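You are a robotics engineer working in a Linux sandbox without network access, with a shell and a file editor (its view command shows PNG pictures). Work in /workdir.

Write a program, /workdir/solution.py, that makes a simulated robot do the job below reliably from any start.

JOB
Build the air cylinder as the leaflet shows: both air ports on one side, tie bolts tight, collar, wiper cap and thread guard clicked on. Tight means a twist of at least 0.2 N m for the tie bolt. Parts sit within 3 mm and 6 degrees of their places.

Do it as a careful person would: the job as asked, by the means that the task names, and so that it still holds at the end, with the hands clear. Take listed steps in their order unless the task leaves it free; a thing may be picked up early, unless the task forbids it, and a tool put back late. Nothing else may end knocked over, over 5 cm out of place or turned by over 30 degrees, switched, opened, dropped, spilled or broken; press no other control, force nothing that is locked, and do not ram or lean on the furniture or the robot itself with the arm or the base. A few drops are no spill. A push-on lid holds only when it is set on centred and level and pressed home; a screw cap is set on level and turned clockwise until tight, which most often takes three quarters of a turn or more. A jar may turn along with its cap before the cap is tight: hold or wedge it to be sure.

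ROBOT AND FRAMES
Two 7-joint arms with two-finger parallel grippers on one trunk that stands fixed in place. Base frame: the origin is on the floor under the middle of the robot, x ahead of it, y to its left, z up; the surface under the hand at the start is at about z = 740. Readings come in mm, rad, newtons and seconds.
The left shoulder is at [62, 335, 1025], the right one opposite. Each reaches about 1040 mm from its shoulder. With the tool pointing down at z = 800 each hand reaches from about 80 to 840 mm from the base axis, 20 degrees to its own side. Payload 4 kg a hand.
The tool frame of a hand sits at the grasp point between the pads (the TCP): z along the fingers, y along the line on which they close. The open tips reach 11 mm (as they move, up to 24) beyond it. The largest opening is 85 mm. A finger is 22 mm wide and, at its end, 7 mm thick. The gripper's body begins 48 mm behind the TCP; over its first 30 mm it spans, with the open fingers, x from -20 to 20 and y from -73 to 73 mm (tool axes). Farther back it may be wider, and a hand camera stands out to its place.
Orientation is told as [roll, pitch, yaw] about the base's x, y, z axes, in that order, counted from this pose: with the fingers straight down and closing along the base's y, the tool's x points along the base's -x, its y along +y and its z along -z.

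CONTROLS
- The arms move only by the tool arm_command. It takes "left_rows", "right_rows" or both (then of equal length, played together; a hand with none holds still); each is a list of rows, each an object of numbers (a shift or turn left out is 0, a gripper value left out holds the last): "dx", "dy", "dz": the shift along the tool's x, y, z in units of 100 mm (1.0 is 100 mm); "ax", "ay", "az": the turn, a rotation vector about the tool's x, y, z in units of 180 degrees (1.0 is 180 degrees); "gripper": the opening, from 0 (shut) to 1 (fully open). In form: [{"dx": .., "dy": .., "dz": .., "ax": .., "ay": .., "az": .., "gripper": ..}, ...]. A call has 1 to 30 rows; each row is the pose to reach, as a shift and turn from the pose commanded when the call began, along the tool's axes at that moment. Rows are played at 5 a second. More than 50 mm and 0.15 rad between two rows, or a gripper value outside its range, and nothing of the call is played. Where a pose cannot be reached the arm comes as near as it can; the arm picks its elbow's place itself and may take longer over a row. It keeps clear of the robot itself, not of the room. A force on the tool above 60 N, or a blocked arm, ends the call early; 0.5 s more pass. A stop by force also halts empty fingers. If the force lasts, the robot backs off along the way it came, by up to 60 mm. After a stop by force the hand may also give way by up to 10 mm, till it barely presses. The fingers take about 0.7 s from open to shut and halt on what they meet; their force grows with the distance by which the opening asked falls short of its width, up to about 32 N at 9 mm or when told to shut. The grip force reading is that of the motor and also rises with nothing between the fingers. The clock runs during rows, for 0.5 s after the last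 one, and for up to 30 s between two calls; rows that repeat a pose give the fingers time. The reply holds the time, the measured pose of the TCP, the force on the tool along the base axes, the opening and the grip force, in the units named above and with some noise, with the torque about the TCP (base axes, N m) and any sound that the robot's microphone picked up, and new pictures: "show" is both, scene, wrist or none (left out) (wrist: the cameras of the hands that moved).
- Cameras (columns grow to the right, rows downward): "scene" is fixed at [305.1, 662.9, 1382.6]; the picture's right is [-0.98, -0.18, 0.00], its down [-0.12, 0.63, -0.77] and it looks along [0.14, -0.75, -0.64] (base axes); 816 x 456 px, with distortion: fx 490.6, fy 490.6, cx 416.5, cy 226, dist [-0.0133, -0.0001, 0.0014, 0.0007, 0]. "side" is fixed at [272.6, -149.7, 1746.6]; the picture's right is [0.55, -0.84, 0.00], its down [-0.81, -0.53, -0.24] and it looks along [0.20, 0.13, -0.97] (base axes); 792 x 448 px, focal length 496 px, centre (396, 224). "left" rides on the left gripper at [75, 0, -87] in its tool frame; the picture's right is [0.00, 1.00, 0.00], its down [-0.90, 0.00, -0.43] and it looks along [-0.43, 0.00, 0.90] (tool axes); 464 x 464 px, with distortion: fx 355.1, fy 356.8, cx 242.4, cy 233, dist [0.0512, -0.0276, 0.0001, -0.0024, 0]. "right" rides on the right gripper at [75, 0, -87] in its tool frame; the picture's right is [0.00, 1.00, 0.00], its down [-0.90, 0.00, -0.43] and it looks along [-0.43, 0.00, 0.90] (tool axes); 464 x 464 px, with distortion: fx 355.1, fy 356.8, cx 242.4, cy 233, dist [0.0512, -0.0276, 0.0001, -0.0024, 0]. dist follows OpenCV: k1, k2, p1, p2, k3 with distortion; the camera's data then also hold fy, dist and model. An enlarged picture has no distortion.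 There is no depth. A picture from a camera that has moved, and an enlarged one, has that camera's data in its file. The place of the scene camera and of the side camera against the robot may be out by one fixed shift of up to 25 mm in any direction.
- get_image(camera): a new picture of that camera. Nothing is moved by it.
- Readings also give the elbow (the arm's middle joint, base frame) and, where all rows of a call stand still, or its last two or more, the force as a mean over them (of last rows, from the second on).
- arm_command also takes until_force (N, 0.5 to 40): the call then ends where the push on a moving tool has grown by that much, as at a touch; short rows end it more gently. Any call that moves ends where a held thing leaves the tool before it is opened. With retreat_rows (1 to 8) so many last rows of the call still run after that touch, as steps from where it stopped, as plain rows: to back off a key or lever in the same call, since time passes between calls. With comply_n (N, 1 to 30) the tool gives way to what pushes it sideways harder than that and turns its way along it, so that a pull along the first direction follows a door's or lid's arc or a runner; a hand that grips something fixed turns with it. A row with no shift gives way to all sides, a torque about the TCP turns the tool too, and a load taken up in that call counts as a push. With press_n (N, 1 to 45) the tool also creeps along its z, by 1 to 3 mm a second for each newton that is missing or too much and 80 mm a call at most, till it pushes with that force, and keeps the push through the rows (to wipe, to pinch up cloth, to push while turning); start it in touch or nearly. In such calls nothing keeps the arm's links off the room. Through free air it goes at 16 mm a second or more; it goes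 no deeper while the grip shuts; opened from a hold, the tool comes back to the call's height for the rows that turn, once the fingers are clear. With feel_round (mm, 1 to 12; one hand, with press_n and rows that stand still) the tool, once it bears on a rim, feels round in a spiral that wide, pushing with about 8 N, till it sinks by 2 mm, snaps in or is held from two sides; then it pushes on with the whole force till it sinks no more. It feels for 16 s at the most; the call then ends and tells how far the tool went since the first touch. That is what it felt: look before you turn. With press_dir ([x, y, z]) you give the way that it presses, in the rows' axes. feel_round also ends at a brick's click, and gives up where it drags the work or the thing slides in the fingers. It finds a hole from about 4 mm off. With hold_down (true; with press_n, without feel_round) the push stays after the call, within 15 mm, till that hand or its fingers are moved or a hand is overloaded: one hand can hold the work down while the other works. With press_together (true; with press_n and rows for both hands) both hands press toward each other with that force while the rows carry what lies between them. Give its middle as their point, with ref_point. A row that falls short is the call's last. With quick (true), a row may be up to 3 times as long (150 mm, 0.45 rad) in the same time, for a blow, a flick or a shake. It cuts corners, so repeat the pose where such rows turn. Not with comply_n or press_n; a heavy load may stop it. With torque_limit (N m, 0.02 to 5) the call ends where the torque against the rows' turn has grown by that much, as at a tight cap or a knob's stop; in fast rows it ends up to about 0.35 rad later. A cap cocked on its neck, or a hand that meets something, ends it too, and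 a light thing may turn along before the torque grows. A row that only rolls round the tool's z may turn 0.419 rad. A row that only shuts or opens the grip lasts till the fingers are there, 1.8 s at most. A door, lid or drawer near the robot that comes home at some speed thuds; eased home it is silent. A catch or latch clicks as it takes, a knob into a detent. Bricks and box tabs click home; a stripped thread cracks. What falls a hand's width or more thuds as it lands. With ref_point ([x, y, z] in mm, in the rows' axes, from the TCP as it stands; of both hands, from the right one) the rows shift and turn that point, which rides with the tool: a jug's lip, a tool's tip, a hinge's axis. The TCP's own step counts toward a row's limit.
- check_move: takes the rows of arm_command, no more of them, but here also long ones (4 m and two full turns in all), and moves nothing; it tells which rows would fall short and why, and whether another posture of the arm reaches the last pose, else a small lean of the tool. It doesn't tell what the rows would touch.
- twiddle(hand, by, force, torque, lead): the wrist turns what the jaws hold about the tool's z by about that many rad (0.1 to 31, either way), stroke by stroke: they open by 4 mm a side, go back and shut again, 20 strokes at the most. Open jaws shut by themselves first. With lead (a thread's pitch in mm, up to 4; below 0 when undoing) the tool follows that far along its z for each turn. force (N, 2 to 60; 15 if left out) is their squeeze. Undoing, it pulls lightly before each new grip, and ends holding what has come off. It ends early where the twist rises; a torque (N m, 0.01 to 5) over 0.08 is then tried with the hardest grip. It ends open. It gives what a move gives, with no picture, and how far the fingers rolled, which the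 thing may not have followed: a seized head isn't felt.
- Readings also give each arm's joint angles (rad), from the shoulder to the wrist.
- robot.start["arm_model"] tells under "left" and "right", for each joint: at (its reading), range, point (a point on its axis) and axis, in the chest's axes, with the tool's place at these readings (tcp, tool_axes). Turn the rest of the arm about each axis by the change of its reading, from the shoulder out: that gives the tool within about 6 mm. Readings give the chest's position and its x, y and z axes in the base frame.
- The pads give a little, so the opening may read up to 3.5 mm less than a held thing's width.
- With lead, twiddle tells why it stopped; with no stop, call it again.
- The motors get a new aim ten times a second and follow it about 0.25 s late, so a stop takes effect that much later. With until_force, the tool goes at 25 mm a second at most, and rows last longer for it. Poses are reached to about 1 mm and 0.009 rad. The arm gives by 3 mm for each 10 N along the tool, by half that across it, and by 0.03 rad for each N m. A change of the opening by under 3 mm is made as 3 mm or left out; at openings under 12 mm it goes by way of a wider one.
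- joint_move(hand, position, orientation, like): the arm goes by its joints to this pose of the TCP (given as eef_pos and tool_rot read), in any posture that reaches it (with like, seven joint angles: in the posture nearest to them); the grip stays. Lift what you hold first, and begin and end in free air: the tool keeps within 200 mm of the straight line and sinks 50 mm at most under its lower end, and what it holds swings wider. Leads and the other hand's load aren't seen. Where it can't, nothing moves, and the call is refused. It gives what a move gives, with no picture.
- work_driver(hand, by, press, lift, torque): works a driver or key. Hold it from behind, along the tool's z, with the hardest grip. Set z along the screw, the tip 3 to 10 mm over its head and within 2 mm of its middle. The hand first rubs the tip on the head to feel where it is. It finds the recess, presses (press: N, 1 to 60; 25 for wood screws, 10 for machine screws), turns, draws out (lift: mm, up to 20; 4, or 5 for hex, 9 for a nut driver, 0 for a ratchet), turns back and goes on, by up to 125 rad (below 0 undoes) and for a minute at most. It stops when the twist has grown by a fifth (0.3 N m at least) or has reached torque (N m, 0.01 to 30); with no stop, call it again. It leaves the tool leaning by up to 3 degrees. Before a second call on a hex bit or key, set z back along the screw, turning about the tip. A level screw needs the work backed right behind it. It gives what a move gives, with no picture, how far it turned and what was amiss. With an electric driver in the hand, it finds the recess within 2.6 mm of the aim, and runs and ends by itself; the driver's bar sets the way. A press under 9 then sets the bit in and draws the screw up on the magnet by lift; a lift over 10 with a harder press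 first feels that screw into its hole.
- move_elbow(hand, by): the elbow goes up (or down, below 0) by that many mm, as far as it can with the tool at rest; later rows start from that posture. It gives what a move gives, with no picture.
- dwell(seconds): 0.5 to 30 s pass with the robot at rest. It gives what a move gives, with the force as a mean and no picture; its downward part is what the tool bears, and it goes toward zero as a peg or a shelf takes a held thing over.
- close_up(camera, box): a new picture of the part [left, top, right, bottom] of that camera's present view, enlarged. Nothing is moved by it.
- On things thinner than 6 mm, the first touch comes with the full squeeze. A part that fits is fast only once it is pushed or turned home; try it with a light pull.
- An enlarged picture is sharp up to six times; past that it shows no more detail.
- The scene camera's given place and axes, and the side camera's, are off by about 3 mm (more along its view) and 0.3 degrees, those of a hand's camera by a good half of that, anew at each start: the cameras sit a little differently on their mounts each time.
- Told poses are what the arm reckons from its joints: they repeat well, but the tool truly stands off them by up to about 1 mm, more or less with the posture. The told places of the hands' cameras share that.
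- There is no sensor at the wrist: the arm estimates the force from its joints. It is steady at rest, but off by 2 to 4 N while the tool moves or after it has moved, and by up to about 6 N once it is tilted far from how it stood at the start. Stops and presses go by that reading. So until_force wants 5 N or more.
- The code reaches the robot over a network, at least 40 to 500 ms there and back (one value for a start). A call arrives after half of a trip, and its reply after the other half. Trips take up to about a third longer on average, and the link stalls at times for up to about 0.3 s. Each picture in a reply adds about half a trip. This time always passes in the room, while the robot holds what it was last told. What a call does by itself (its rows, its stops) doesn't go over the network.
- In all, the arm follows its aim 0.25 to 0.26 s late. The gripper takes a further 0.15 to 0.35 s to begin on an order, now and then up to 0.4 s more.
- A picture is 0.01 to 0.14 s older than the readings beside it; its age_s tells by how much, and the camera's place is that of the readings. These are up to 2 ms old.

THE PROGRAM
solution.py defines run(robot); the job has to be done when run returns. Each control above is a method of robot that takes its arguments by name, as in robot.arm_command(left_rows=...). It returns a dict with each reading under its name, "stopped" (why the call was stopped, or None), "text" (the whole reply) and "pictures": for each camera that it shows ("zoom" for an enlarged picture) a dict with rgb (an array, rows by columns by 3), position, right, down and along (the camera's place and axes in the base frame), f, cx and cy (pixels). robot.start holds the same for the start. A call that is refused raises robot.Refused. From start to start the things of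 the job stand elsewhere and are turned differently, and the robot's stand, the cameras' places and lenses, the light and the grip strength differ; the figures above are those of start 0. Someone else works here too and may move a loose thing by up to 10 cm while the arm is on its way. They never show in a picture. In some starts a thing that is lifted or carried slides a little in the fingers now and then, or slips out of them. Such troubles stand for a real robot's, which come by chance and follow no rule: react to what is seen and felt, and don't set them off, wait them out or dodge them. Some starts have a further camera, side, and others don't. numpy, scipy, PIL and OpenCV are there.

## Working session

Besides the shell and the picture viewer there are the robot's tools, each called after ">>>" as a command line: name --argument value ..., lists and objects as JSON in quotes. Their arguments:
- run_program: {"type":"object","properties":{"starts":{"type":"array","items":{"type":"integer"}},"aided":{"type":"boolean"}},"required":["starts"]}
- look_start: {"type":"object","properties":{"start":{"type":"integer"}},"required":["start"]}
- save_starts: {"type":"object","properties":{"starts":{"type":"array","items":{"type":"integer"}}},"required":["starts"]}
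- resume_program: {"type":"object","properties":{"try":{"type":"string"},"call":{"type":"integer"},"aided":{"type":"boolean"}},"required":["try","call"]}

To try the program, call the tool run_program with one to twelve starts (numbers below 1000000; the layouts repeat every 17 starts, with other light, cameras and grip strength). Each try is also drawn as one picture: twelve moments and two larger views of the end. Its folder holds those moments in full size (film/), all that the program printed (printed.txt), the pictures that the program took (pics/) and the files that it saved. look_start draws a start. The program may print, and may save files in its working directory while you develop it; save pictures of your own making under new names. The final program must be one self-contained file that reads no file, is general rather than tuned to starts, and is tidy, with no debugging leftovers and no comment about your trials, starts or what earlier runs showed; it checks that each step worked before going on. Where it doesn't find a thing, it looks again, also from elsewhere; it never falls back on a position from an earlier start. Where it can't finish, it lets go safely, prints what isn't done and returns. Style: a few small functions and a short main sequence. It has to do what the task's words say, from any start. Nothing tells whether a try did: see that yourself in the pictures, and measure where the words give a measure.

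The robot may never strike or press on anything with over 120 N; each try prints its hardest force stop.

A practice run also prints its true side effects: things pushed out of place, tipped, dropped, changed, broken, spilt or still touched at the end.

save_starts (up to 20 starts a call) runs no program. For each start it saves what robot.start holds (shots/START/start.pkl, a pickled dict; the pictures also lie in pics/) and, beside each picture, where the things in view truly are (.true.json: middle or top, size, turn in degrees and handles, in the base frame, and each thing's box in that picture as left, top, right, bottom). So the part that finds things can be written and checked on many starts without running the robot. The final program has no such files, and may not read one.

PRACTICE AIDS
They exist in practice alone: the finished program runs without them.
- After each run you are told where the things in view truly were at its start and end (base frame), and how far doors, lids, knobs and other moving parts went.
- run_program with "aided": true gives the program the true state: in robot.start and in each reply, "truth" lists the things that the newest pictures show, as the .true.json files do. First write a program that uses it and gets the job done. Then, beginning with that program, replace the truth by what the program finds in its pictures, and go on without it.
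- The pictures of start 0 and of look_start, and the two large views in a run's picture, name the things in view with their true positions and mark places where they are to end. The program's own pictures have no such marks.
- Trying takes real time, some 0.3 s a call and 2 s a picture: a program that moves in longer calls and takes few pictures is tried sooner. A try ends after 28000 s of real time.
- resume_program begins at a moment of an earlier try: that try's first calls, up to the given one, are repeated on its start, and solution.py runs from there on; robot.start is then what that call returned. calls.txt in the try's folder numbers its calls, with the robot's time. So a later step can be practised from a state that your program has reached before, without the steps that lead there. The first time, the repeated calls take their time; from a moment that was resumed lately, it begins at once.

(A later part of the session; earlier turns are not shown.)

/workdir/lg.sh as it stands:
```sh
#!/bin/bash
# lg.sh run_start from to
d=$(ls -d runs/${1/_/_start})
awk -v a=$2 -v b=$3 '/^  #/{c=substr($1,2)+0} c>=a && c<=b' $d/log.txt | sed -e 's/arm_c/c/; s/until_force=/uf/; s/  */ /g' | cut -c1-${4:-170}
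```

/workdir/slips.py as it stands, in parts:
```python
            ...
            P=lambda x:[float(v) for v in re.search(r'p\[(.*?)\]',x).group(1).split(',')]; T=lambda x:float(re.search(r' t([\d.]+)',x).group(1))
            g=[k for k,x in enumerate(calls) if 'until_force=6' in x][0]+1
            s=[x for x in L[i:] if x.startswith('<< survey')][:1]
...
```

>>> run_program --starts '[74,84,78,79,80,81,82,83]'

```text
start 74: the program ran to its end; ended at 2267 s after 954 calls; force stops 0; side effects: none; picture: runs/039_start74/film.png
truly, at the start (base frame, mm): cylinder base middle [616.0, -235.0, 762.0], turned -60.0 degrees; barrel seal middle [715.0, -40.0, 755.0], turned -90.0 degrees; bumper ring middle [491.0, 211.0, 744.0], turned -171.0 degrees; piston rod middle [697.0, -440.0, 812.0], turned 86.0 degrees; piston seal middle [474.0, 279.0, 744.0], turned -176.0 degrees; guide ring middle [827.0, -166.0, 745.0], turned 28.0 degrees; magnet ring middle [559.0, 294.0, 744.0], turned 78.0 degrees; piston seal middle [453.0, -362.0, 744.0], turned 173.0 degrees; piston disc middle [745.0, 94.0, 744.0], turned -77.0 degrees; cylinder barrel middle [738.0, 299.0, 788.0], turned -8.0 degrees; stepped seal middle [624.0, -2.0, 745.0], turned -37.0 degrees; cylinder head middle [461.0, -18.0, 759.0], turned -176.0 degrees; guide bush middle [750.0, 202.0, 753.0], turned 72.0 degrees; tie bolt middle [716.0, -111.0, 826.0], turned -90.0 degrees; tie bolt middle [716.0, -167.0, 826.0], turned -90.0 degrees; tie bolt middle [716.0, -223.0, 826.0], turned -90.0 degrees
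truly, at the end (base frame, mm): cylinder base middle [534.0, 97.0, 762.0], turned -60.0 degrees; barrel seal middle [541.0, 102.0, 776.0], turned -90.0 degrees; bumper ring middle [542.0, 102.0, 784.0], turned -82.0 degrees; piston rod middle [542.0, 102.0, 852.0], turned -58.0 degrees; piston seal middle [541.0, 102.0, 825.0], turned 4.0 degrees; guide ring middle [541.0, 102.0, 808.0], turned 72.0 degrees; magnet ring middle [542.0, 101.0, 817.0], turned 78.0 degrees; piston seal middle [541.0, 102.0, 798.0], turned 23.0 degrees; piston disc middle [541.0, 102.0, 834.0], turned -33.0 degrees; cylinder barrel middle [542.0, 102.0, 826.0], turned 142.0 degrees; stepped seal middle [542.0, 102.0, 873.0], turned 142.0 degrees; cylinder head middle [535.0, 98.0, 890.0], turned -60.0 degrees; guide bush middle [542.0, 102.0, 905.0], turned 27.0 degrees; tie bolt middle [552.0, 142.0, 851.0], turned -74.0 degrees; tie bolt middle [530.0, 60.0, 850.0], turned -91.0 degrees; tie bolt middle [582.0, 90.0, 851.0], turned -165.0 degrees
[3#161] Trouble: no arm can bring the piston rod to the cylinder
[3#205] Trouble: no arm can bring the piston rod to the cylinder
[3#280] Trouble: no arm can bring the piston rod to the cylinder
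[3#353] Trouble: no arm can bring the piston rod to the cylinder
[11#679] Trouble: the stepped seal slipped out of the fingers
[20#952] The cylinder is assembled.
MB 368 t 2267.3 real 983 calls 954

start 84: the program ran to its end; ended at 1882 s after 798 calls; force stops 0; side effects: none; picture: runs/039_start84/film.png
truly, at the start (base frame, mm): cylinder base middle [557.0, -6.0, 762.0], turned 179.0 degrees; barrel seal middle [665.0, -90.0, 755.0], turned -90.0 degrees; bumper ring middle [710.0, 132.0, 744.0], turned -137.0 degrees; piston rod middle [810.0, -404.0, 756.0], turned 81.0 degrees; piston seal middle [539.0, 122.0, 744.0], turned -74.0 degrees; guide ring middle [545.0, -179.0, 745.0], turned 94.0 degrees; magnet ring middle [635.0, 116.0, 744.0], turned -174.0 degrees; piston seal middle [445.0, -102.0, 744.0], turned -143.0 degrees; piston disc middle [406.0, -313.0, 744.0], turned 63.0 degrees; cylinder barrel middle [699.0, 29.0, 788.0], turned -76.0 degrees; stepped seal middle [447.0, 124.0, 745.0], turned 79.0 degrees; cylinder head middle [523.0, -320.0, 759.0], turned -115.0 degrees; guide bush middle [376.0, -8.0, 753.0], turned 178.0 degrees; tie bolt middle [666.0, -161.0, 826.0], turned -90.0 degrees; tie bolt middle [666.0, -217.0, 826.0], turned -90.0 degrees; tie bolt middle [666.0, -273.0, 826.0], turned -90.0 degrees
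truly, at the end (base frame, mm): cylinder base middle [558.0, -6.0, 762.0], turned 180.0 degrees; barrel seal middle [558.0, -14.0, 776.0], turned 131.0 degrees; bumper ring middle [558.0, -15.0, 784.0], turned 178.0 degrees; piston rod middle [558.0, -14.0, 852.0], turned 91.0 degrees; piston seal middle [558.0, -15.0, 798.0], turned -87.0 degrees; guide ring middle [558.0, -14.0, 808.0], turned -87.0 degrees; magnet ring middle [558.0, -15.0, 817.0], turned 156.0 degrees; piston seal middle [558.0, -14.0, 825.0], turned -143.0 degrees; piston disc middle [558.0, -15.0, 834.0], turned -26.0 degrees; cylinder barrel middle [558.0, -15.0, 826.0], turned -92.0 degrees; stepped seal middle [558.0, -15.0, 873.0], turned -101.0 degrees; cylinder head middle [558.0, -6.0, 890.0], turned 180.0 degrees; guide bush middle [558.0, -14.0, 905.0], turned 43.0 degrees; tie bolt middle [587.0, -45.0, 851.0], turned -134.0 degrees; tie bolt middle [528.0, 16.0, 850.0], turned 180.0 degrees; tie bolt middle [588.0, 15.0, 850.0], turned -45.0 degrees
[1#96] Trouble: the barrel seal is not seen in the fingers
[5#315] Trouble: the fingers missed the guide ring
[20#796] The cylinder is assembled.
MB 386 t 1881.9 real 850 calls 798

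start 78: the program ran to its end; ended at 1958 s after 866 calls; force stops 0; side effects: none; picture: runs/039_start78/film.png
truly, at the start (base frame, mm): cylinder base middle [718.0, 28.0, 762.0], turned 88.0 degrees; barrel seal middle [715.0, -90.0, 755.0], turned -90.0 degrees; bumper ring middle [444.0, 36.0, 744.0], turned 152.0 degrees; piston rod middle [594.0, -174.0, 828.0], turned 145.0 degrees; piston seal middle [515.0, 187.0, 744.0], turned 8.0 degrees; guide ring middle [513.0, -282.0, 745.0], turned 23.0 degrees; magnet ring middle [539.0, 78.0, 744.0], turned -147.0 degrees; piston seal middle [463.0, -79.0, 744.0], turned -24.0 degrees; piston disc middle [612.0, -330.0, 744.0], turned -66.0 degrees; cylinder barrel middle [667.0, 275.0, 788.0], turned 71.0 degrees; stepped seal middle [617.0, 184.0, 745.0], turned -172.0 degrees; cylinder head middle [817.0, -281.0, 759.0], turned -75.0 degrees; guide bush middle [635.0, 98.0, 753.0], turned 78.0 degrees; tie bolt middle [716.0, -161.0, 826.0], turned -90.0 degrees; tie bolt middle [716.0, -217.0, 826.0], turned -90.0 degrees; tie bolt middle [716.0, -273.0, 826.0], turned -90.0 degrees
truly, at the end (base frame, mm): cylinder base middle [647.0, -13.0, 762.0], turned 90.0 degrees; barrel seal middle [639.0, -12.0, 776.0], turned -76.0 degrees; bumper ring middle [639.0, -12.0, 784.0], turned -133.0 degrees; piston rod middle [639.0, -13.0, 852.0], turned 162.0 degrees; magnet ring middle [639.0, -13.0, 817.0], turned -159.0 degrees; piston seal middle [639.0, -12.0, 798.0], turned -37.0 degrees; cylinder barrel middle [639.0, -12.0, 826.0], turned 93.0 degrees; stepped seal middle [639.0, -12.0, 873.0], turned 172.0 degrees; cylinder head middle [647.0, -13.0, 890.0], turned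 90.0 degrees; guide bush middle [639.0, -12.0, 905.0], turned -179.0 degrees; tie bolt middle [609.0, 17.0, 851.0], turned -177.0 degrees; tie bolt middle [669.0, -43.0, 850.0], turned 48.0 degrees; tie bolt middle [609.0, -43.0, 851.0], turned -103.0 degrees; tie bolt middle [669.0, 17.0, 850.0], turned -90.0 degrees; lock collar middle [639.0, -13.0, 844.0], turned 14.0 degrees; wiper cap middle [639.0, -13.0, 916.0], turned 80.0 degrees
[11#392] Trouble: the stepped seal slipped out of the fingers
[16#569] Trouble: the right hand falls short of its goal
[16#631] Trouble: the right hand falls short of its goal
[18#724] Trouble: the guide bush slipped out of the fingers
[20#864] The cylinder is assembled.
MB 366 t 1958.5 real 855 calls 866

start 79: the program ran to its end; ended at 1728 s after 648 calls; force stops 0; side effects: none; picture: runs/039_start79/film.png
truly, at the start (base frame, mm): cylinder base middle [461.0, 73.0, 762.0], turned -92.0 degrees; barrel seal middle [565.0, -40.0, 755.0], turned -90.0 degrees; bumper ring middle [356.0, -7.0, 744.0], turned -136.0 degrees; piston rod middle [666.0, -235.0, 828.0], turned -177.0 degrees; piston seal middle [320.0, -105.0, 744.0], turned 89.0 degrees; guide ring middle [389.0, -197.0, 745.0], turned 57.0 degrees; magnet ring middle [420.0, 212.0, 744.0], turned -61.0 degrees; piston seal middle [299.0, -213.0, 744.0], turned -16.0 degrees; piston disc middle [307.0, 158.0, 744.0], turned -60.0 degrees; cylinder barrel middle [452.0, -94.0, 788.0], turned -150.0 degrees; stepped seal middle [572.0, 288.0, 745.0], turned -163.0 degrees; cylinder head middle [446.0, -365.0, 759.0], turned -113.0 degrees; guide bush middle [534.0, 196.0, 753.0], turned 2.0 degrees; tie bolt middle [566.0, -111.0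, 826.0], turned -90.0 degrees; tie bolt middle [566.0, -167.0, 826.0], turned -90.0 degrees; tie bolt middle [566.0, -223.0, 826.0], turned -90.0 degrees
truly, at the end (base frame, mm): cylinder base middle [460.0, 71.0, 762.0], turned -92.0 degrees; barrel seal middle [468.0, 71.0, 776.0], turned 164.0 degrees; bumper ring middle [469.0, 71.0, 784.0], turned -136.0 degrees; piston rod middle [469.0, 71.0, 852.0], turned -162.0 degrees; guide ring middle [469.0, 72.0, 808.0], turned 42.0 degrees; magnet ring middle [469.0, 72.0, 817.0], turned -62.0 degrees; piston seal middle [468.0, 71.0, 798.0], turned 178.0 degrees; piston disc middle [468.0, 71.0, 834.0], turned -16.0 degrees; cylinder barrel middle [469.0, 72.0, 826.0], turned 72.0 degrees; stepped seal middle [469.0, 72.0, 873.0], turned -133.0 degrees; cylinder head middle [461.0, 71.0, 890.0], turned -92.0 degrees; guide bush middle [469.0, 71.0, 905.0], turned -15.0 degrees; tie bolt middle [439.0, 102.0, 850.0], turned -92.0 degrees; tie bolt middle [499.0, 100.0, 851.0], turned -123.0 degrees; tie bolt middle [497.0, 40.0, 851.0], turned -33.0 degrees; tie bolt middle [437.0, 42.0, 850.0], turned -123.0 degrees
[11#395] Trouble: the stepped seal slipped out of the fingers
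[20#646] The cylinder is assembled.
MB 380 t 1727.4 real 755 calls 648

start 80: the program ran to its end; ended at 1463 s after 653 calls; force stops 0; side effects: none; picture: runs/039_start80/film.png
truly, at the start (base frame, mm): cylinder base middle [502.0, -117.0, 762.0], turned 148.0 degrees; barrel seal middle [715.0, -90.0, 755.0], turned -90.0 degrees; bumper ring middle [509.0, -246.0, 744.0], turned -7.0 degrees; piston rod middle [869.0, -270.0, 828.0], turned -106.0 degrees; piston seal middle [555.0, -386.0, 744.0], turned -59.0 degrees; guide ring middle [461.0, -443.0, 745.0], turned -35.0 degrees; magnet ring middle [414.0, 109.0, 744.0], turned 92.0 degrees; piston seal middle [416.0, -256.0, 744.0], turned 124.0 degrees; piston disc middle [787.0, -199.0, 744.0], turned 5.0 degrees; cylinder barrel middle [725.0, 126.0, 788.0], turned 152.0 degrees; stepped seal middle [669.0, 241.0, 745.0], turned 73.0 degrees; cylinder head middle [604.0, -266.0, 759.0], turned -90.0 degrees; guide bush middle [461.0, -332.0, 753.0], turned -133.0 degrees; tie bolt middle [716.0, -161.0, 826.0], turned -90.0 degrees; tie bolt middle [716.0, -217.0, 826.0], turned -90.0 degrees; tie bolt middle [716.0, -273.0, 826.0], turned -90.0 degrees
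truly, at the end (base frame, mm): cylinder base middle [502.0, -117.0, 762.0], turned 148.0 degrees; barrel seal middle [498.0, -124.0, 776.0], turned 148.0 degrees; bumper ring middle [498.0, -124.0, 784.0], turned -38.0 degrees; piston rod middle [498.0, -124.0, 852.0], turned 174.0 degrees; piston seal middle [498.0, -124.0, 825.0], turned 102.0 degrees; guide ring middle [498.0, -124.0, 808.0], turned -175.0 degrees; magnet ring middle [498.0, -124.0, 817.0], turned 105.0 degrees; piston seal middle [498.0, -124.0, 798.0], turned -74.0 degrees; piston disc middle [498.0, -124.0, 834.0], turned -82.0 degrees; cylinder barrel middle [499.0, -124.0, 826.0], turned 93.0 degrees; stepped seal middle [499.0, -124.0, 873.0], turned 69.0 degrees; cylinder head middle [502.0, -117.0, 890.0], turned 148.0 degrees; guide bush middle [498.0, -124.0, 905.0], turned -46.0 degrees; tie bolt middle [539.0, -115.0, 850.0], turned -92.0 degrees; tie bolt middle [457.0, -133.0, 851.0], turned -152.0 degrees; tie bolt middle [507.0, -165.0, 851.0], turned -108.0 degrees
[11#393] Trouble: the stepped seal slipped out of the fingers
[20#651] The cylinder is assembled.
MB 381 t 1463.2 real 642 calls 653

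start 81: the program ran to its end; ended at 1816 s after 699 calls; force stops 0; side effects: none; picture: runs/039_start81/film.png
truly, at the start (base frame, mm): cylinder base middle [529.0, 18.0, 762.0], turned -76.0 degrees; barrel seal middle [665.0, -40.0, 755.0], turned -90.0 degrees; bumper ring middle [557.0, -108.0, 744.0], turned 36.0 degrees; piston rod middle [823.0, -310.0, 828.0], turned 9.0 degrees; piston seal middle [406.0, 201.0, 744.0], turned -171.0 degrees; guide ring middle [461.0, -395.0, 745.0], turned 147.0 degrees; magnet ring middle [510.0, 197.0, 744.0], turned 31.0 degrees; piston seal middle [416.0, 47.0, 744.0], turned 139.0 degrees; piston disc middle [746.0, -235.0, 744.0], turned -107.0 degrees; cylinder barrel middle [490.0, 322.0, 788.0], turned 81.0 degrees; stepped seal middle [620.0, 305.0, 745.0], turned 109.0 degrees; cylinder head middle [568.0, -279.0, 759.0], turned 133.0 degrees; guide bush middle [595.0, 196.0, 753.0], turned -56.0 degrees; tie bolt middle [666.0, -111.0, 826.0], turned -90.0 degrees; tie bolt middle [666.0, -167.0, 826.0], turned -90.0 degrees; tie bolt middle [666.0, -223.0, 826.0], turned -90.0 degrees
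truly, at the end (base frame, mm): cylinder base middle [529.0, 18.0, 762.0], turned -76.0 degrees; barrel seal middle [537.0, 20.0, 776.0], turned -122.0 degrees; bumper ring middle [537.0, 20.0, 784.0], turned 3.0 degrees; piston rod middle [537.0, 20.0, 852.0], turned 83.0 degrees; piston seal middle [537.0, 20.0, 798.0], turned 7.0 degrees; guide ring middle [537.0, 20.0, 808.0], turned -19.0 degrees; magnet ring middle [537.0, 20.0, 817.0], turned -152.0 degrees; piston seal middle [537.0, 20.0, 825.0], turned 3.0 degrees; piston disc middle [537.0, 20.0, 834.0], turned -86.0 degrees; cylinder barrel middle [536.0, 20.0, 826.0], turned -130.0 degrees; cylinder head middle [530.0, 18.0, 890.0], turned -76.0 degrees; guide bush middle [537.0, 20.0, 905.0], turned 168.0 degrees; tie bolt middle [559.0, 56.0, 851.0], turned -121.0 degrees; tie bolt middle [573.0, -2.0, 851.0], turned 164.0 degrees; tie bolt middle [500.0, 42.0, 850.0], turned -105.0 degrees; tie bolt middle [515.0, -17.0, 850.0], turned -76.0 degrees
[2#104] Trouble: the bumper ring is not seen in the fingers
[20#697] The cylinder is assembled.
MB 379 t 1816.0 real 765 calls 699

start 82: the program ran to its end; ended at 1857 s after 749 calls; force stops 0; side effects: none; picture: runs/039_start82/film.png
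truly, at the start (base frame, mm): cylinder base middle [439.0, 54.0, 762.0], turned -91.0 degrees; barrel seal middle [565.0, -40.0, 755.0], turned -90.0 degrees; bumper ring middle [329.0, 21.0, 744.0], turned 67.0 degrees; piston rod middle [305.0, -250.0, 828.0], turned -81.0 degrees; piston seal middle [497.0, -89.0, 744.0], turned 93.0 degrees; guide ring middle [676.0, -219.0, 745.0], turned 137.0 degrees; magnet ring middle [468.0, 269.0, 744.0], turned -135.0 degrees; piston seal middle [540.0, 37.0, 744.0], turned 50.0 degrees; piston disc middle [416.0, -58.0, 744.0], turned 12.0 degrees; cylinder barrel middle [348.0, 254.0, 788.0], turned -74.0 degrees; stepped seal middle [571.0, 133.0, 745.0], turned -150.0 degrees; cylinder head middle [432.0, -257.0, 759.0], turned -83.0 degrees; guide bush middle [299.0, 131.0, 753.0], turned -132.0 degrees; tie bolt middle [566.0, -111.0, 826.0], turned -90.0 degrees; tie bolt middle [566.0, -167.0, 826.0], turned -90.0 degrees; tie bolt middle [566.0, -223.0, 826.0], turned -90.0 degrees
truly, at the end (base frame, mm): cylinder base middle [440.0, 55.0, 762.0], turned -91.0 degrees; barrel seal middle [448.0, 54.0, 776.0], turned -46.0 degrees; bumper ring middle [448.0, 55.0, 784.0], turned 99.0 degrees; piston rod middle [448.0, 55.0, 852.0], turned -173.0 degrees; piston seal middle [448.0, 56.0, 798.0], turned -128.0 degrees; magnet ring middle [448.0, 55.0, 817.0], turned -1.0 degrees; piston seal middle [448.0, 55.0, 825.0], turned 19.0 degrees; piston disc middle [448.0, 55.0, 834.0], turned 79.0 degrees; cylinder barrel middle [449.0, 55.0, 826.0], turned -29.0 degrees; stepped seal middle [448.0, 55.0, 873.0], turned 118.0 degrees; cylinder head middle [440.0, 55.0, 890.0], turned -91.0 degrees; guide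 bush middle [448.0, 55.0, 905.0], turned 46.0 degrees; tie bolt middle [418.0, 85.0, 850.0], turned -91.0 degrees; tie bolt middle [478.0, 84.0, 851.0], turned -121.0 degrees; tie bolt middle [477.0, 24.0, 851.0], turned -61.0 degrees; tie bolt middle [417.0, 25.0, 850.0], turned -121.0 degrees
[4#164] Trouble: the fingers do not get down round the piston seal
[10#408] Trouble: the barrel slipped out of the fingers
[11#496] Trouble: the stepped seal slipped out of the fingers
[20#747] The cylinder is assembled.
MB 385 t 1857.0 real 790 calls 749

start 83: the program ran to its end; ended at 2045 s after 871 calls; force stops 0; side effects: none; picture: runs/039_start83/film.png
truly, at the start (base frame, mm): cylinder base middle [551.0, 29.0, 762.0], turned -90.0 degrees; barrel seal middle [715.0, -90.0, 755.0], turned -90.0 degrees; bumper ring middle [505.0, 153.0, 744.0], turned 32.0 degrees; piston rod middle [495.0, -227.0, 828.0], turned -156.0 degrees; piston seal middle [616.0, -88.0, 744.0], turned 160.0 degrees; guide ring middle [468.0, -379.0, 745.0], turned 161.0 degrees; magnet ring middle [657.0, 100.0, 744.0], turned -80.0 degrees; piston seal middle [644.0, 16.0, 744.0], turned 105.0 degrees; piston disc middle [724.0, 17.0, 744.0], turned 5.0 degrees; cylinder barrel middle [556.0, 233.0, 788.0], turned -12.0 degrees; stepped seal middle [422.0, 178.0, 745.0], turned -37.0 degrees; cylinder head middle [584.0, -333.0, 759.0], turned -100.0 degrees; guide bush middle [656.0, 161.0, 753.0], turned -60.0 degrees; tie bolt middle [716.0, -161.0, 826.0], turned -90.0 degrees; tie bolt middle [716.0, -217.0, 826.0], turned -90.0 degrees; tie bolt middle [716.0, -273.0, 826.0], turned -90.0 degrees
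truly, at the end (base frame, mm): cylinder base middle [551.0, 29.0, 762.0], turned -90.0 degrees; barrel seal middle [560.0, 29.0, 776.0], turned 135.0 degrees; bumper ring middle [560.0, 29.0, 784.0], turned 3.0 degrees; piston rod middle [560.0, 29.0, 852.0], turned -67.0 degrees; piston seal middle [560.0, 29.0, 798.0], turned -172.0 degrees; guide ring middle [559.0, 29.0, 808.0], turned -20.0 degrees; magnet ring middle [559.0, 29.0, 817.0], turned -95.0 degrees; piston seal middle [559.0, 29.0, 825.0], turned -118.0 degrees; piston disc middle [559.0, 28.0, 834.0], turned 10.0 degrees; cylinder barrel middle [560.0, 29.0, 826.0], turned -26.0 degrees; stepped seal middle [559.0, 29.0, 873.0], turned -52.0 degrees; cylinder head middle [552.0, 29.0, 890.0], turned -90.0 degrees; guide bush middle [560.0, 29.0, 905.0], turned 15.0 degrees; tie bolt middle [529.0, -1.0, 850.0], turned -120.0 degrees; tie bolt middle [589.0, 59.0, 851.0], turned 107.0 degrees; tie bolt middle [589.0, -1.0, 851.0], turned 45.0 degrees
[8#281] Trouble: the fingers missed the piston disc
[10#407] Trouble: the barrel is not seen in the fingers
[11#513] Trouble: the stepped seal slipped out of the fingers
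[14#608] Trouble: the tie bolt slipped out of the fingers
[20#869] The cylinder is assembled.
MB 382 t 2045.0 real 897 calls 871
```

```bash
cd /workdir && ./lg.sh 039_78 378 440 150; echo ------; ./lg.sh 039_79 383 400 150
```

```text
 #378 c l t933.9 n4 p[616.5, 182.9, 815.0] F[0.4, 0.8, -0.3] w24.4
>> put goal [637.11 -13.42 868. ] entry 940
 #379 c l t935.7 n6 p[616.3, 183.6, 985.0] F[-1.4, 0.5, -1.3] w24.4
 #380 joint l t938.2 n0 p[637.5, -13.6, 984.2] F[-1.3, -0.5, -0.2] w24.4
 #381 c l t939.3 n2 uf12 p[637.0, -13.1, 982.5] F[-2.0, 0.8, 0.1] w24.4
 #382 c l t940.2 n2 uf12 p[637.2, -13.3, 980.8] F[-1.3, 0.5, -0.7] w24.4
 #383 c l t941.2 n2 uf12 p[636.9, -13.2, 978.8] F[-1.6, 0.4, -0.5] w24.4
 #384 c l t942.2 n2 uf12 p[637.0, -13.2, 976.7] F[-1.1, -0.1, -0.8] w24.4
>> measure_load 
 #385 close_up left
 fit stepped seal [637.18 -13.5 952.7 ] moved [ 0.16 -0.02 0.53] rot [ -0.3 -0.7 -15. ] score 0.55 col 0.83 vis 0.56
<< load [-0. -0.35 24. ] world tilt [ -0.3 -0.7 -15. ]
 #386 close_up left
 fit base [637.8 -13.38 739.69] moved [ 0.69 0.03 -0.31] rot [-0. 0. -0.1] score 0.79 col 0.93 vis 0.35
 #387 c l t943.8 n2 p[637.9, -13.6, 969.9] F[-1.1, -0.5, 0.4] w24.4
 #388 c l t946.6 n26 uf6 p[638.5, -13.8, 945.7] F[-1.0, 0.8, -0.5] w24.8 STOP stopped in row 11 (left hand): the force on the tool changed by as muc
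 #389 c l t947.9 n18 uf6 p[638.4, -13.6, 945.7] F[-0.1, 0.2, -0.4] w24.8 STOP stopped in row 4 (left hand): the force on the tool changed by as much
 #390 c l t965.1 n9 press_n=8 p[638.9, -13.1, 945.0] F[-1.9, 0.4, 7.8] w25.7
 #391 c l t966.5 n18 uf6 p[638.7, -13.2, 945.8] F[-0.4, 0.2, 1.5] w14.9 STOP stopped in row 4 (left hand): the force on the tool changed by as much
 #392 c l t968.3 n4 p[638.7, -12.7, 944.7] F[-1.9, 0.7, -0.5] w32.3
!! Trouble: the stepped seal slipped out of the fingers
>> survey 
 #393 c l t969.3 n2 p[638.3, -12.6, 969.3] F[0.8, 0.7, -0.1] w32.3
 #394 joint l t976.0 n0 p[239.7, 330.0, 1120.0] F[-0.2, 0.2, 0.1] w32.3
 #395 c l t977.8 n2 uf12 p[239.8, 330.0, 1120.1] F[-0.2, 0.1, 0.1] w85.1
 #396 joint l t980.6 n0 p[419.7, 180.1, 1079.2] F[-1.1, -1.1, 0.6] w85.1
 #397 c l t981.6 n2 uf12 p[419.7, 180.1, 1079.1] F[-1.0, -1.1, 0.5] w85.1
 #398 get_image left
 #399 joint l t984.3 n0 p[670.8, 180.6, 1079.2] F[-0.2, -0.1, 0.2] w85.1
 #400 c l t985.3 n2 uf12 p[670.4, 180.4, 1079.2] F[0.0, 0.1, 0.1] w85.1
 #401 get_image left
 #402 joint l t988.6 n0 p[419.6, -80.3, 1079.9] F[0.1, -0.3, 0.6] w85.1
 #403 c l t989.6 n2 uf12 p[420.1, -80.1, 1079.6] F[0.1, -0.2, 0.6] w85.1
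 #404 get_image left
 #405 joint l t993.9 n0 p[239.3, 329.8, 1120.1] F[-0.6, 0.5, -0.4] w85.1
 #406 c l t994.9 n2 uf12 p[239.6, 329.8, 1120.1] F[-0.7, 0.4, -0.4] w85.1
 #407 joint r t998.0 n0 p[670.0, -99.7, 1079.1] F[-0.2, -0.2, 1.2] w85.1
 #408 c r t999.0 n2 uf12 p[669.8, -100.0, 1079.2] F[-0.4, 0.0, 1.2] w85.1
 #409 get_image right
 #410 joint r t1001.6 n0 p[689.4, -360.2, 1078.8] F[-0.3, 1.1, 1.7] w85.1
 #411 c r t1002.6 n2 uf12 p[689.5, -359.8, 1079.0] F[-0.3, 1.1, 1.6] w85.1
 #412 get_image right
 #413 joint r t1005.4 n0 p[419.9, -350.4, 1079.3] F[0.3, -0.1, 1.8] w85.1
 #414 c r t1006.4 n2 uf12 p[420.2, -350.3, 1079.2] F[0.5, -0.1, 1.7] w85.1
 #415 get_image right
<< survey missing ['stepped seal'] rack [713. -90. 740.] base [638. -13. 740.] 0.00; barrel seal [638. -13. 774.] 0.00; bumper ring [638. -13. 780.] 0
>> inspect 
 #416 joint r t1016.7 n0 p[625.6, -56.5, 979.6] F[0.9, -1.5, 1.4] w85.1
 #417 c r t1017.7 n2 uf12 p[625.8, -56.7, 979.9] F[0.9, -1.4, 1.2] w85.1
 #418 close_up right
 fit base [638.58 -12.78 740.17] moved [0.78 0.6 0.17] rot [-0. -0. 0.] score 0.85 col 0.78 vis 0.34
 #419 close_up right
 fit stepped seal [638.66 -12.64 869.05] moved [ 0.18 0.24 -0.45] rot [-0.4 -0.1 -0.2] score 0.72 col 0.99 vis 0.88
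<< inspect (array([0.08, 0.14, 1.05]), array([-0.4, -0.1, -0.2]))
 judged 0.64 dz 1.5 col 0.99 vis 0.87
==== step 12 mount ('head', 131) call 419 t 1017.7 real 461
<< best_plan cost 5.2 0s
>> pick head [ 824.36 -278.12 740. ] right cost 5.2 lean 0.3 rise 0
 #420 joint r t1022.6 n0 p[820.6, -274.5, 973.9] F[-0.8, 0.1, 0.8] w85.1
 #421 c r t1024.7 n2 uf12 p[820.0, -274.0, 941.4] F[-1.0, -1.4, 0.0] w48.5
 #422 c r t1026.7 n2 uf12 p[820.3, -274.1, 908.7] F[-0.5, 0.6, 1.0] w48.5
 #423 c r t1028.8 n2 uf12 p[820.3, -274.5, 876.5] F[-2.8, -0.8, 0.6] w48.5
 #424 c r t1030.9 n2 uf12 p[820.5, -274.4, 844.2] F[0.1, -0.8, 2.3] w48.5
 #425 close_up right
 fit head [ 824.47 -278.43 739.98] moved [ 0.11 -0.32 -0.02] rot [ -0. -0. -165.4] score 0.79 col 0.94 vis 0.88
 #426 c r t1032.1 n2 p[820.5, -274.3, 834.0] F[-0.5, -0.3, 0.8] w48.5
 #427 c r t1035.1 n12 uf6 p[820.9, -274.5, 793.8] F[0.8, -0.2, 1.7] w48.5
 #428 c r t1036.9 n4 p[820.9, -274.6, 793.9] F[0.7, -0.2, 1.7] w33.7
 #429 c r t1038.7 n6 p[821.1, -274.4, 814.3] F[0.8, -1.6, -4.1] w33.7
 #430 c r t1040.1 n4 p[821.0, -274.7, 843.3] F[-0.9, -0.2, -3.2] w33.7
>> put goal [638.58 -12.78 871. ] entry 940
 #431 c r t1041.3 n3 p[820.4, -274.3, 886.5] F[-0.7, -0.8, -2.8] w33.7
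 #432 c r t1042.5 n3 p[820.8, -274.5, 929.3] F[-0.8, -1.0, -2.8] w33.7
 #433 c r t1043.6 n3 p[820.9, -274.1, 972.0] F[-0.6, -1.4, -3.6] w33.7
 #434 c r t1044.8 n3 p[820.8, -274.5, 1015.1] F[-0.4, -0.1, -2.6] w33.7
 #435 joint r t1053.2 n0 p[641.0, -17.3, 1013.8] F[0.8, -0.7, -3.7] w33.7
 #436 c r t1054.2 n2 uf12 p[641.5, -17.2, 1012.2] F[-0.2, -1.1, -2.9] w33.7
 #437 c r t1055.1 n2 uf12 p[641.6, -17.1, 1010.1] F[0.1, 0.2, -3.7] w33.7
 #438 c r t1056.1 n2 uf12 p[640.9, -17.1, 1008.4] F[-0.8, 0.5, -3.0] w33.7
 #439 c r t1057.1 n2 uf12 p[641.6, -17.7, 1006.4] F[-0.5, 0.3, -2.2] w33.7
>> measure_load 
 #440 close_up right
 fit head [638.9 -12.15 952.72] moved [-0.3 0.69 0.22] rot [ 0.4 0.1 -0.1] score 0.64 col 0.98 vis 0.86
<< load [-10.36 0.25 53.03] world tilt [ 0.4 0.1 -0.1]
------
 #383 c l t1094.8 n2 p[571.3, 288.2, 805.0] F[-0.9, -1.8, 1.0] w13.5
 #384 c l t1098.4 n13 uf6 p[572.3, 287.9, 764.7] F[-1.7, -2.3, 0.8] w13.5 STOP stopped in row 13 (left hand): the force on the tool changed by as muc
 #385 c l t1100.5 n4 p[572.3, 287.8, 764.8] F[-1.4, -2.3, 0.2] w25.1
 #386 c l t1102.5 n5 p[572.1, 287.9, 784.4] F[-1.4, -2.0, -1.1] w25.1
 #387 c l t1104.2 n4 p[571.9, 287.4, 814.4] F[0.1, -2.0, -0.8] w25.1
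>> put goal [468.16 68.79 868. ] entry 940
 #388 c l t1106.4 n6 p[571.4, 287.6, 985.5] F[1.0, 0.9, 1.6] w25.1
 #389 joint l t1110.2 n0 p[468.5, 68.3, 986.0] F[0.5, -0.7, 0.7] w25.1
 #390 c l t1111.7 n2 uf12 p[468.3, 68.8, 977.5] F[0.7, -1.0, 2.0] w25.1
>> measure_load 
 #391 close_up left
 fit stepped seal [468.54 68.76 953.22] moved [ 0.69 -0.02 1.14] rot [-0.1 -0.3 27.8] score 0.55 col 0.76 vis 0.56
<< load [ 0.29 0.08 24.28] world tilt [-0.1 -0.3 27.8]
 #392 close_up left
 fit base [467.76 68.85 739.97] moved [-0.4 0.06 -0.03] rot [ 0. -0. 178.] score 0.77 col 0.89 vis 0.27
 #393 c l t1114.6 n2 p[467.5, 69.1, 970.4] F[0.3, -1.6, 2.0] w25.1
 #394 c l t1117.7 n26 uf6 p[467.8, 68.7, 946.0] F[-0.5, -1.3, -2.1] w20.8 STOP stopped in row 11 (left hand): the force on the tool changed by as muc
 #395 c l t1119.7 n4 p[467.5, 68.6, 946.1] F[-1.5, -1.2, 1.5] w33.5
!! Trouble: the stepped seal slipped out of the fingers
>> survey 
 #396 c l t1121.0 n2 p[467.5, 68.9, 971.0] F[0.3, -0.8, -1.2] w33.5
 #397 joint l t1124.2 n0 p[240.2, 330.0, 1120.3] F[-2.1, -0.7, 1.5] w33.5
 #398 c l t1126.5 n2 uf12 p[240.0, 330.1, 1120.2] F[-0.4, -0.3, 0.9] w85.3
 #399 joint l t1129.8 n0 p[420.2, 179.3, 1078.9] F[0.4, -2.5, -0.3] w85.3
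 #400 c l t1131.1 n2 uf12 p[419.9, 180.0, 1078.8] F[0.4, -2.5, -0.2] w85.3
```

```bash
cd /workdir && for d in runs/037_* runs/039_* runs/036_*; do echo "== $d"; awk '/==== step 11/{f=1} /==== step 12/{f=0} f' $d/log.txt | awk '/>> pick/{p=1} />> (survey|inspect)/{p=0} p' | grep -E '#.* (uf6|until_force=6|n4 |press)|pick' | sed -e 's/arm_c/c/; s/until_force=/uf/; s/  */ /g; s/STOP stopped in row/S/; s/(left hand).*//; s/(right hand).*//; s/t[0-9]*\.[0-9] //' | cut -c1-90 | grep -v 'n4 p.*8[01][0-9]\.[0-9]\]' | head -9; done
```

```text
== runs/037_start51
>> pick stepped seal [559.24 149.54 740. ] left cost 4.1 lean 0.0 rise 0
 #357 c l n13 uf6 p[559.6, 149.0, 767.4] F[-0.1, 0.6, 1.2] w17.6 S 12 
 #358 c l n4 p[560.5, 149.0, 767.1] F[-0.1, 0.3, 0.6] w24.5
 #367 c l n26 uf6 p[448.7, 124.0, 899.4] F[-0.8, -0.4, 3.2] w24.5
 #368 c l n4 p[448.9, 124.1, 898.1] F[-0.3, -0.9, 1.5] w16.4
== runs/037_start53
>> pick stepped seal [457.95 284.62 740. ] left cost 4.8 lean 0.0 rise 0
 #396 c l n13 uf6 p[459.4, 284.0, 767.1] F[-0.2, -1.5, 0.2] w18.0 S 12 
 #397 c l n4 p[459.5, 283.9, 767.1] F[0.3, -2.3, -1.3] w24.5
 #406 c l n26 uf6 p[538.8, 81.4, 898.0] F[-0.1, -2.7, 0.4] w24.7
 #407 c l n4 p[538.7, 81.2, 898.2] F[0.8, -4.0, -0.4] w16.1
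== runs/037_start56
>> pick stepped seal [594.49 223.32 740. ] left cost 4.6 lean 0.0 rise 0
 #383 c l n4 p[566.3, 45.7, 973.6] F[0.9, 0.6, -0.8] w85.2
 #388 c l n13 uf6 p[595.1, 224.6, 767.6] F[-1.4, -0.5, 0.6] w17.9 S 13 
>> pick stepped seal [595.21 224.75 739.77] left cost 4.6 lean 0.0 rise 0
 #425 c l n4 p[565.5, 47.3, 974.3] F[-0.2, -0.7, 0.7] w85.2
 #430 c l n13 uf6 p[595.1, 224.6, 767.4] F[-1.5, 0.5, 0.5] w17.2 S 12 
 #431 c l n4 p[595.1, 224.6, 767.6] F[-1.1, -0.3, 0.0] w24.1
 #440 c l n26 uf6 p[605.2, 70.2, 899.6] F[-1.1, -0.2, 1.5] w24.1
 #441 c l n4 p[605.1, 70.2, 899.7] F[-1.4, 0.0, 1.2] w18.9
== runs/037_start58
>> pick stepped seal [638.82 95.02 740. ] left cost 2.0 lean 0.0 rise 0
 #390 c l n13 uf6 p[639.8, 95.2, 764.0] F[-1.5, 0.7, 8.7] w17.7
 #391 c l n4 p[639.7, 95.3, 764.1] F[0.0, -0.2, 3.6] w24.3
 #402 c l n19 uf6 p[640.0, 95.6, 763.6] F[-1.1, 0.2, 5.5] w24.3
 #403 c l n4 p[640.3, 95.7, 764.0] F[-1.0, 0.6, 5.9] w16.8
>> pick stepped seal [658.43 31.01 740. ] right cost 4.6 lean 0.0 rise 0
 #444 c r n13 uf6 p[658.6, 31.3, 768.0] F[-2.1, 0.3, 1.0] w18.0 S 13 
>> pick stepped seal [658.43 31.32 740. ] right cost 4.6 lean 0.0 rise 0
 #486 c r n13 uf6 p[657.7, 31.0, 768.0] F[-2.4, -0.5, 0.6] w17.7 S 13 
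== runs/037_start59
>> pick stepped seal [286.09 24.46 740. ] right cost 5.1 lean 0.0 rise 0
 #413 c r n13 uf6 p[286.4, 23.2, 767.0] F[-0.7, -0.3, 1.5] w17.7 S 13 
 #414 c r n4 p[286.4, 23.3, 767.1] F[-0.1, 1.0, 0.6] w24.5
 #423 c r n26 uf6 p[407.5, -31.0, 897.5] F[-0.5, 1.3, 0.0] w24.5
 #424 c r n4 p[407.5, -30.8, 897.8] F[-0.5, 0.5, 0.0] w18.9
== runs/037_start61
>> pick stepped seal [618.24 183.49 740. ] left cost 4.0 lean 0.0 rise 0
 #385 c l n13 uf6 p[617.7, 183.2, 766.8] F[1.0, 0.2, -0.2] w17.7 S 13 
 #386 c l n4 p[617.7, 183.2, 766.8] F[1.3, 0.1, -0.9] w24.3
 #395 c l n26 uf6 p[435.4, 129.1, 899.1] F[-0.9, 2.4, 1.8] w24.3
 #396 c l n4 p[435.4, 129.2, 899.0] F[-0.2, 1.6, 0.5] w17.7
== runs/037_start63
>> pick stepped seal [668.71 240.39 740. ] left cost 4.0 lean 0.0 rise 0
 #363 c l n13 uf6 p[668.3, 240.3, 766.5] F[1.3, -1.9, 0.8] w17.2 S 13 
 #364 c l n4 p[668.3, 240.2, 766.6] F[1.2, -2.1, 0.2] w24.0
 #373 c l n26 uf6 p[497.7, -123.4, 897.3] F[-1.0, -0.7, 1.0] w24.0
 #374 c l n4 p[497.9, -123.3, 897.5] F[0.8, -2.8, 0.3] w16.0
== runs/037_start66
>> pick stepped seal [422.2 178.52 740. ] left cost 4.9 lean 0.0 rise 0
 #645 c l n13 uf6 p[421.5, 177.9, 767.1] F[-2.0, 0.7, 3.2] w18.0 S 13 
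 #646 c l n4 p[421.5, 177.9, 767.1] F[-2.1, 0.5, 2.4] w24.8
 #655 c l n26 uf6 p[559.1, 33.9, 897.1] F[-0.6, 0.1, 0.7] w24.8
 #656 c l n4 p[559.1, 33.6, 897.6] F[-0.9, -1.0, 1.7] w16.1
== runs/039_start74
>> pick stepped seal [623.21 -0.66 740. ] left cost 4.2 lean 0.0 rise 0
 #668 c l n13 uf6 p[624.2, -2.0, 764.2] F[-0.2, -0.3, 3.6] w14.1 S 13 
 #669 c l n4 p[624.2, -2.0, 764.2] F[-0.7, -1.1, 2.5] w25.3
 #678 c l n26 uf6 p[541.9, 101.2, 944.7] F[0.4, -0.2, 2.0] w20.0 S 11 
 #679 c l n4 p[541.7, 101.1, 945.2] F[-0.2, -0.5, 1.7] w34.1
== runs/039_start78
>> pick stepped seal [615.24 183.29 740. ] left cost 5.2 lean 0.0 rise 0
 #375 c l n13 uf6 p[616.4, 183.4, 763.7] F[-1.2, -0.4, 1.7] w13.2 S 13 
 #376 c l n4 p[616.3, 183.4, 763.9] F[-1.2, -0.7, 1.7] w24.8
 #388 c l n26 uf6 p[638.5, -13.8, 945.7] F[-1.0, 0.8, -0.5] w24.8 S 11 
 #389 c l n18 uf6 p[638.4, -13.6, 945.7] F[-0.1, 0.2, -0.4] w24.8 S 4 
 #390 c l n9 press_n=8 p[638.9, -13.1, 945.0] F[-1.9, 0.4, 7.8] w25.7
 #391 c l n18 uf6 p[638.7, -13.2, 945.8] F[-0.4, 0.2, 1.5] w14.9 S 4 
 #392 c l n4 p[638.7, -12.7, 944.7] F[-1.9, 0.7, -0.5] w32.3
== runs/039_start79
>> pick stepped seal [570.74 288.22 740. ] left cost 4.7 lean 0.0 rise 0
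 #379 c l n4 p[437.0, 37.3, 973.9] F[-0.3, -1.3, -1.2] w85.3
 #384 c l n13 uf6 p[572.3, 287.9, 764.7] F[-1.7, -2.3, 0.8] w13.5 S 13 
 #385 c l n4 p[572.3, 287.8, 764.8] F[-1.4, -2.3, 0.2] w25.1
 #394 c l n26 uf6 p[467.8, 68.7, 946.0] F[-0.5, -1.3, -2.1] w20.8 S 11 
 #395 c l n4 p[467.5, 68.6, 946.1] F[-1.5, -1.2, 1.5] w33.5
== runs/039_start80
>> pick stepped seal [667.62 241.02 740. ] left cost 4.0 lean 0.0 rise 0
 #382 c l n13 uf6 p[669.4, 240.8, 764.3] F[0.3, -1.3, 2.5] w13.5 S 13 
 #383 c l n4 p[669.3, 240.8, 764.3] F[0.4, -1.8, 1.1] w25.2
 #392 c l n26 uf6 p[498.0, -123.7, 946.5] F[1.4, -1.0, 1.8] w19.5 S 11 
 #393 c l n4 p[498.1, -123.8, 945.5] F[1.7, -1.3, 1.6] w33.3
== runs/039_start81
>> pick stepped seal [619.49 304.63 740. ] left cost 4.0 lean 0.0 rise 0
 #438 c l n13 uf6 p[619.8, 303.9, 764.1] F[-1.7, -1.1, 1.0] w13.3 S 13 
 #439 c l n4 p[619.8, 303.9, 764.2] F[-1.2, -1.2, 0.7] w24.9
 #448 c l n26 uf6 p[536.0, 19.2, 945.6] F[1.5, 0.2, 1.2] w24.9 S 10 
 #449 c l n18 uf6 p[535.8, 19.1, 945.7] F[0.9, 1.7, 0.5] w24.9 S 3 
 #450 c l n9 press_n=8 p[535.9, 18.6, 946.3] F[-1.4, -2.0, -1.1] w24.9 S 2 
 #451 c l n19 uf6 p[536.3, 18.6, 900.7] F[1.7, 0.3, -0.2] w24.9 S 18 
 #452 c l n4 p[536.0, 18.9, 900.5] F[0.2, 0.3, -0.3] w17.7
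== runs/039_start82
>> pick stepped seal [569.53 133.45 740. ] left cost 4.1 lean 0.0 rise 0
 #485 c l n13 uf6 p[569.9, 132.8, 764.3] F[-1.1, -2.1, 1.7] w14.0 S 13 
 #486 c l n4 p[569.9, 132.9, 764.5] F[-0.9, -2.2, 0.8] w25.2
 #495 c l n26 uf6 p[446.3, 53.8, 946.6] F[-1.5, -1.6, 5.3] w20.0 S 10 
 #496 c l n4 p[446.2, 54.1, 946.5] F[-0.3, -2.8, -0.6] w33.2
== runs/039_start83
>> pick stepped seal [420.37 179.14 740. ] left cost 4.9 lean 0.0 rise 0
 #502 c l n13 uf6 p[421.7, 178.8, 765.1] F[0.2, -1.2, 1.5] w14.0 S 13 
 #503 c l n4 p[421.8, 178.9, 765.5] F[0.3, -0.9, 1.0] w24.8
 #512 c l n26 uf6 p[559.0, 29.3, 948.3] F[-0.6, 0.0, 2.0] w15.2 S 11 
 #513 c l n4 p[558.9, 29.5, 948.1] F[-0.9, -0.1, 0.6] w32.8
== runs/039_start84
>> pick stepped seal [448.86 124.28 740. ] left cost 4.6 lean 0.0 rise 0
 #549 c l n13 uf6 p[447.8, 123.3, 764.7] F[-0.3, 2.0, 0.0] w13.2 S 13 
 #550 c l n4 p[448.0, 123.3, 764.9] F[0.3, 1.9, -0.9] w24.8
 #559 c l n26 uf6 p[558.6, -14.3, 946.7] F[-0.5, 0.7, 0.3] w23.6 S 11 
 #560 c l n18 uf6 p[558.4, -14.1, 941.2] F[0.1, 0.6, -1.6] w24.4 S 2 
 #561 c l n16 uf6 p[559.0, -13.9, 901.4] F[1.3, 1.6, -0.7] w24.4 S 16 
 #562 c l n4 p[559.0, -13.9, 901.4] F[2.1, 1.3, -2.4] w17.6
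== runs/036_start43
>> pick stepped seal [602.61 52.44 740. ] left cost 4.0 lean 0.0 rise 0
 #379 c l n13 uf6 p[600.6, 48.8, 767.1] F[0.0, -1.3, 1.2] w17.7 S 13 
 #380 c l n4 p[600.6, 48.8, 767.1] F[0.5, -1.8, -0.4] w24.5
 #389 c l n26 uf6 p[466.6, 76.7, 898.3] F[0.4, -1.1, 1.1] w24.5
 #390 c l n4 p[466.6, 76.8, 898.3] F[-0.5, -1.2, 1.3] w17.7
== runs/036_start44
== runs/036_start45
>> pick stepped seal [571.17 287.57 740. ] left cost 4.5 lean 0.0 rise 0
 #483 c l n4 p[400.3, 51.9, 973.6] F[-1.1, 0.5, -1.5] w84.8
 #488 c l n13 uf6 p[572.0, 286.8, 766.7] F[-1.3, 0.5, 1.4] w17.6 S 13 
 #489 c l n4 p[572.0, 286.7, 766.8] F[-1.0, 0.0, 0.6] w24.4
 #498 c l n26 uf6 p[443.1, 63.6, 898.7] F[-1.5, 0.1, -0.3] w24.4
 #499 c l n4 p[443.2, 63.5, 899.0] F[-1.4, -0.2, -0.5] w17.6
== runs/036_start48
>> pick stepped seal [570.74 132.62 740. ] left cost 4.0 lean 0.0 rise 0
 #355 c l n13 uf6 p[570.4, 133.2, 766.9] F[1.0, 1.7, -0.8] w17.6 S 12 
 #356 c l n4 p[570.4, 133.3, 767.1] F[0.6, 1.6, -1.1] w24.3
 #365 c l n26 uf6 p[441.2, 54.6, 897.6] F[1.1, 1.3, -0.3] w24.3
 #366 c l n4 p[441.4, 54.6, 898.0] F[0.8, 1.3, 0.0] w18.4
```

```bash
cd /workdir && for d in runs/037_* runs/039_*; do echo "== $d" $(awk '/==== step 1 /{f=1} /==== step 2 /{f=0} f' $d/log.txt | awk '/>> pick/{p=1} />> (survey|inspect)/{p=0} p' | grep -E '#.* (uf6|until_force=6|press)|<< load|Trouble' | sed -e 's/arm_c/c/; s/until_force=/uf/; s/  */ /g; s/STOP stopped in row/S/; s/(left hand).*//; s/(right hand).*//; s/t[0-9]*\.[0-9] //; s/F\[[^]]*\]//; s/world tilt.*//; s/p\[[^,]*,[^,]*,/[/' | cut -c1-60 | head -6); done; ./lg.sh 039_84 80 96 140
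```

```text
== runs/037_start51 #69 c l n13 uf6 [ 777.2] w25.6 << load [ 0.13 0.7 22.99] #80 c l n6 uf6 [ 803.5] w34.4 S 6
== runs/037_start53 #71 c r n13 uf6 [ 776.5] w25.7 << load [-0.29 0.32 21.63] #85 c r n6 uf6 [ 802.8] w34.3 S 6
== runs/037_start56 #80 c r n13 uf6 [ 775.8] w26.0 << load [ 0.28 0.09 20.72] #96 c r n6 uf6 [ 802.2] w34.8 S 6
== runs/037_start58 #97 c r n13 uf6 [ 777.9] w26.1 S 13 << load [-0.3 -0.1 23.5] #110 c r n6 uf6 [ 803.7] w35.1 S 6
== runs/037_start59 #72 c l n13 uf6 [ 776.9] w26.4 << load [ 0.18 0.08 23.28] #86 c l n6 uf6 [ 802.8] w35.2
== runs/037_start61 #91 c r n13 uf6 [ 777.1] w25.6 << load [-0.13 0.14 22.03] #105 c r n6 uf6 [ 803.2] w34.4 S 6
== runs/037_start63 #74 c r n13 uf6 [ 776.5] w26.0 << load [ 0.22 -0.37 22.19] #88 c r n6 uf6 [ 802.7] w34.9 S 6
== runs/037_start66 #74 c r n13 uf6 [ 777.2] w25.6 << load [ 0.62 0.11 23.22] #88 c r n6 uf6 [ 803.3] w34.4 S 6
== runs/039_start74 #111 c r n13 uf6 [ 777.0] w21.6 S 13 << load [-0.07 0.06 23.44] #124 c r n6 uf6 [ 803.0] w34.8
== runs/039_start78 #91 c r n13 uf6 [ 777.2] w22.4 << load [ 0.51 -0.19 22.31] #105 c r n6 uf6 [ 803.2] w35.3 S 6
== runs/039_start79 #69 c l n13 uf6 [ 777.5] w22.4 << load [ 0.26 -0.17 23.12] #80 c l n6 uf6 [ 803.3] w35.6
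== runs/039_start80 #74 c r n13 uf6 [ 776.2] w21.6 << load [ 0.42 -0.22 22.55] #88 c r n6 uf6 [ 802.5] w34.3 S 6
== runs/039_start81 #71 c r n13 uf6 [ 776.8] w21.5 S 13 << load [ 0.13 -0.3 22.65] #84 c r n6 uf6 [ 803.1] w34.5 S 6
== runs/039_start82 #69 c l n13 uf6 [ 777.2] w22.0 << load [ 0.2 -0.21 22.87] #80 c l n6 uf6 [ 803.1] w34.5 S 6
== runs/039_start83 #74 c r n13 uf6 [ 776.8] w21.6 S 13 << load [-0.54 -0.29 22.8 ] #87 c r n6 uf6 [ 802.9] w34.8
== runs/039_start84 #89 c r n13 uf6 [ 776.9] w21.6 S 13 !! Trouble: the barrel seal is not seen in the fingers #100 c r n19 uf6 [ 775.9] w35.6 #153 c r n13 uf6 [ 777.0] w22.0 S 13 << load [ 0.74 -0.03 22.54] #163 c r n6 uf6 [ 802.7] w35.2
 #80 c l t230.4 n2 uf12 p[240.0, 330.2, 1120.1] F[0.1, 1.9, -0.7] w85.2
 #81 joint r t236.4 n0 p[559.1, -58.0, 973.1] F[0.5, -0.3, -0.7] w85.2
 #82 c r t241.2 n4 uf12 p[559.2, -58.1, 873.2] F[0.4, 0.7, 1.1] w85.2
 #83 close_up right
 fit base [556.64 -14.23 739.67] moved [-2.61 -1.53 -0.33] rot [-0. -0. 89.3] score 0.79 col 0.99 vis 1.00
>> pick barrel seal [667.71 -88.69 753.7 ] right cost 1.0 lean 0.0 rise 0
 #84 c r t242.8 n4 p[558.8, -57.8, 973.5] F[0.8, 1.7, -1.4] w85.2
 #85 joint r t249.8 n0 p[667.5, -88.4, 970.5] F[0.6, -0.5, -1.5] w85.2
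 #86 c r t256.3 n5 uf12 p[667.7, -89.0, 828.4] F[0.3, -1.2, -0.8] w21.6
 #87 close_up right
 fit barrel seal [664.98 -89.9 753.4 ] moved [-2.73 -1.21 -0.3 ] rot [ 0. -0. -0.] score 0.71 col 0.58 vis 0.86
 #88 c r t257.5 n2 p[665.1, -89.9, 818.2] F[1.3, -0.2, -0.4] w21.6
 #89 c r t260.9 n13 uf6 p[664.4, -90.3, 776.9] F[-0.1, 0.4, 0.9] w21.6 STOP stopped in row 13 (right hand): the force on the tool changed by
 #90 c r t262.6 n4 p[664.4, -90.3, 776.9] F[0.4, 0.5, 0.2] w35.2
 #91 c r t264.4 n6 p[665.8, -90.1, 798.2] F[0.0, -0.1, -0.9] w35.2
 #92 c r t265.8 n4 p[665.7, -89.2, 828.1] F[0.1, -0.1, -1.1] w35.2
>> put goal [556.64 -14.23 774. ] entry 785
 #93 c r t267.5 n5 p[665.2, -89.6, 984.1] F[0.4, 0.4, -1.4] w35.2
 #94 joint r t275.6 n0 p[556.6, -13.3, 984.2] F[2.0, 1.1, -1.0] w35.2
 #95 c r t282.8 n6 uf12 p[556.8, -13.8, 820.3] F[1.3, -1.2, -0.8] w35.2
>> measure_load 
 #96 close_up right
 fit barrel seal [556.32 -14.39 796.5 ] moved [-0.4 0.15 -0.3 ] rot [ -1.5 -0.1 -135.6] score 0.53 col 0.00 vis 0.64
!! Trouble: the barrel seal is not seen in the fingers
```

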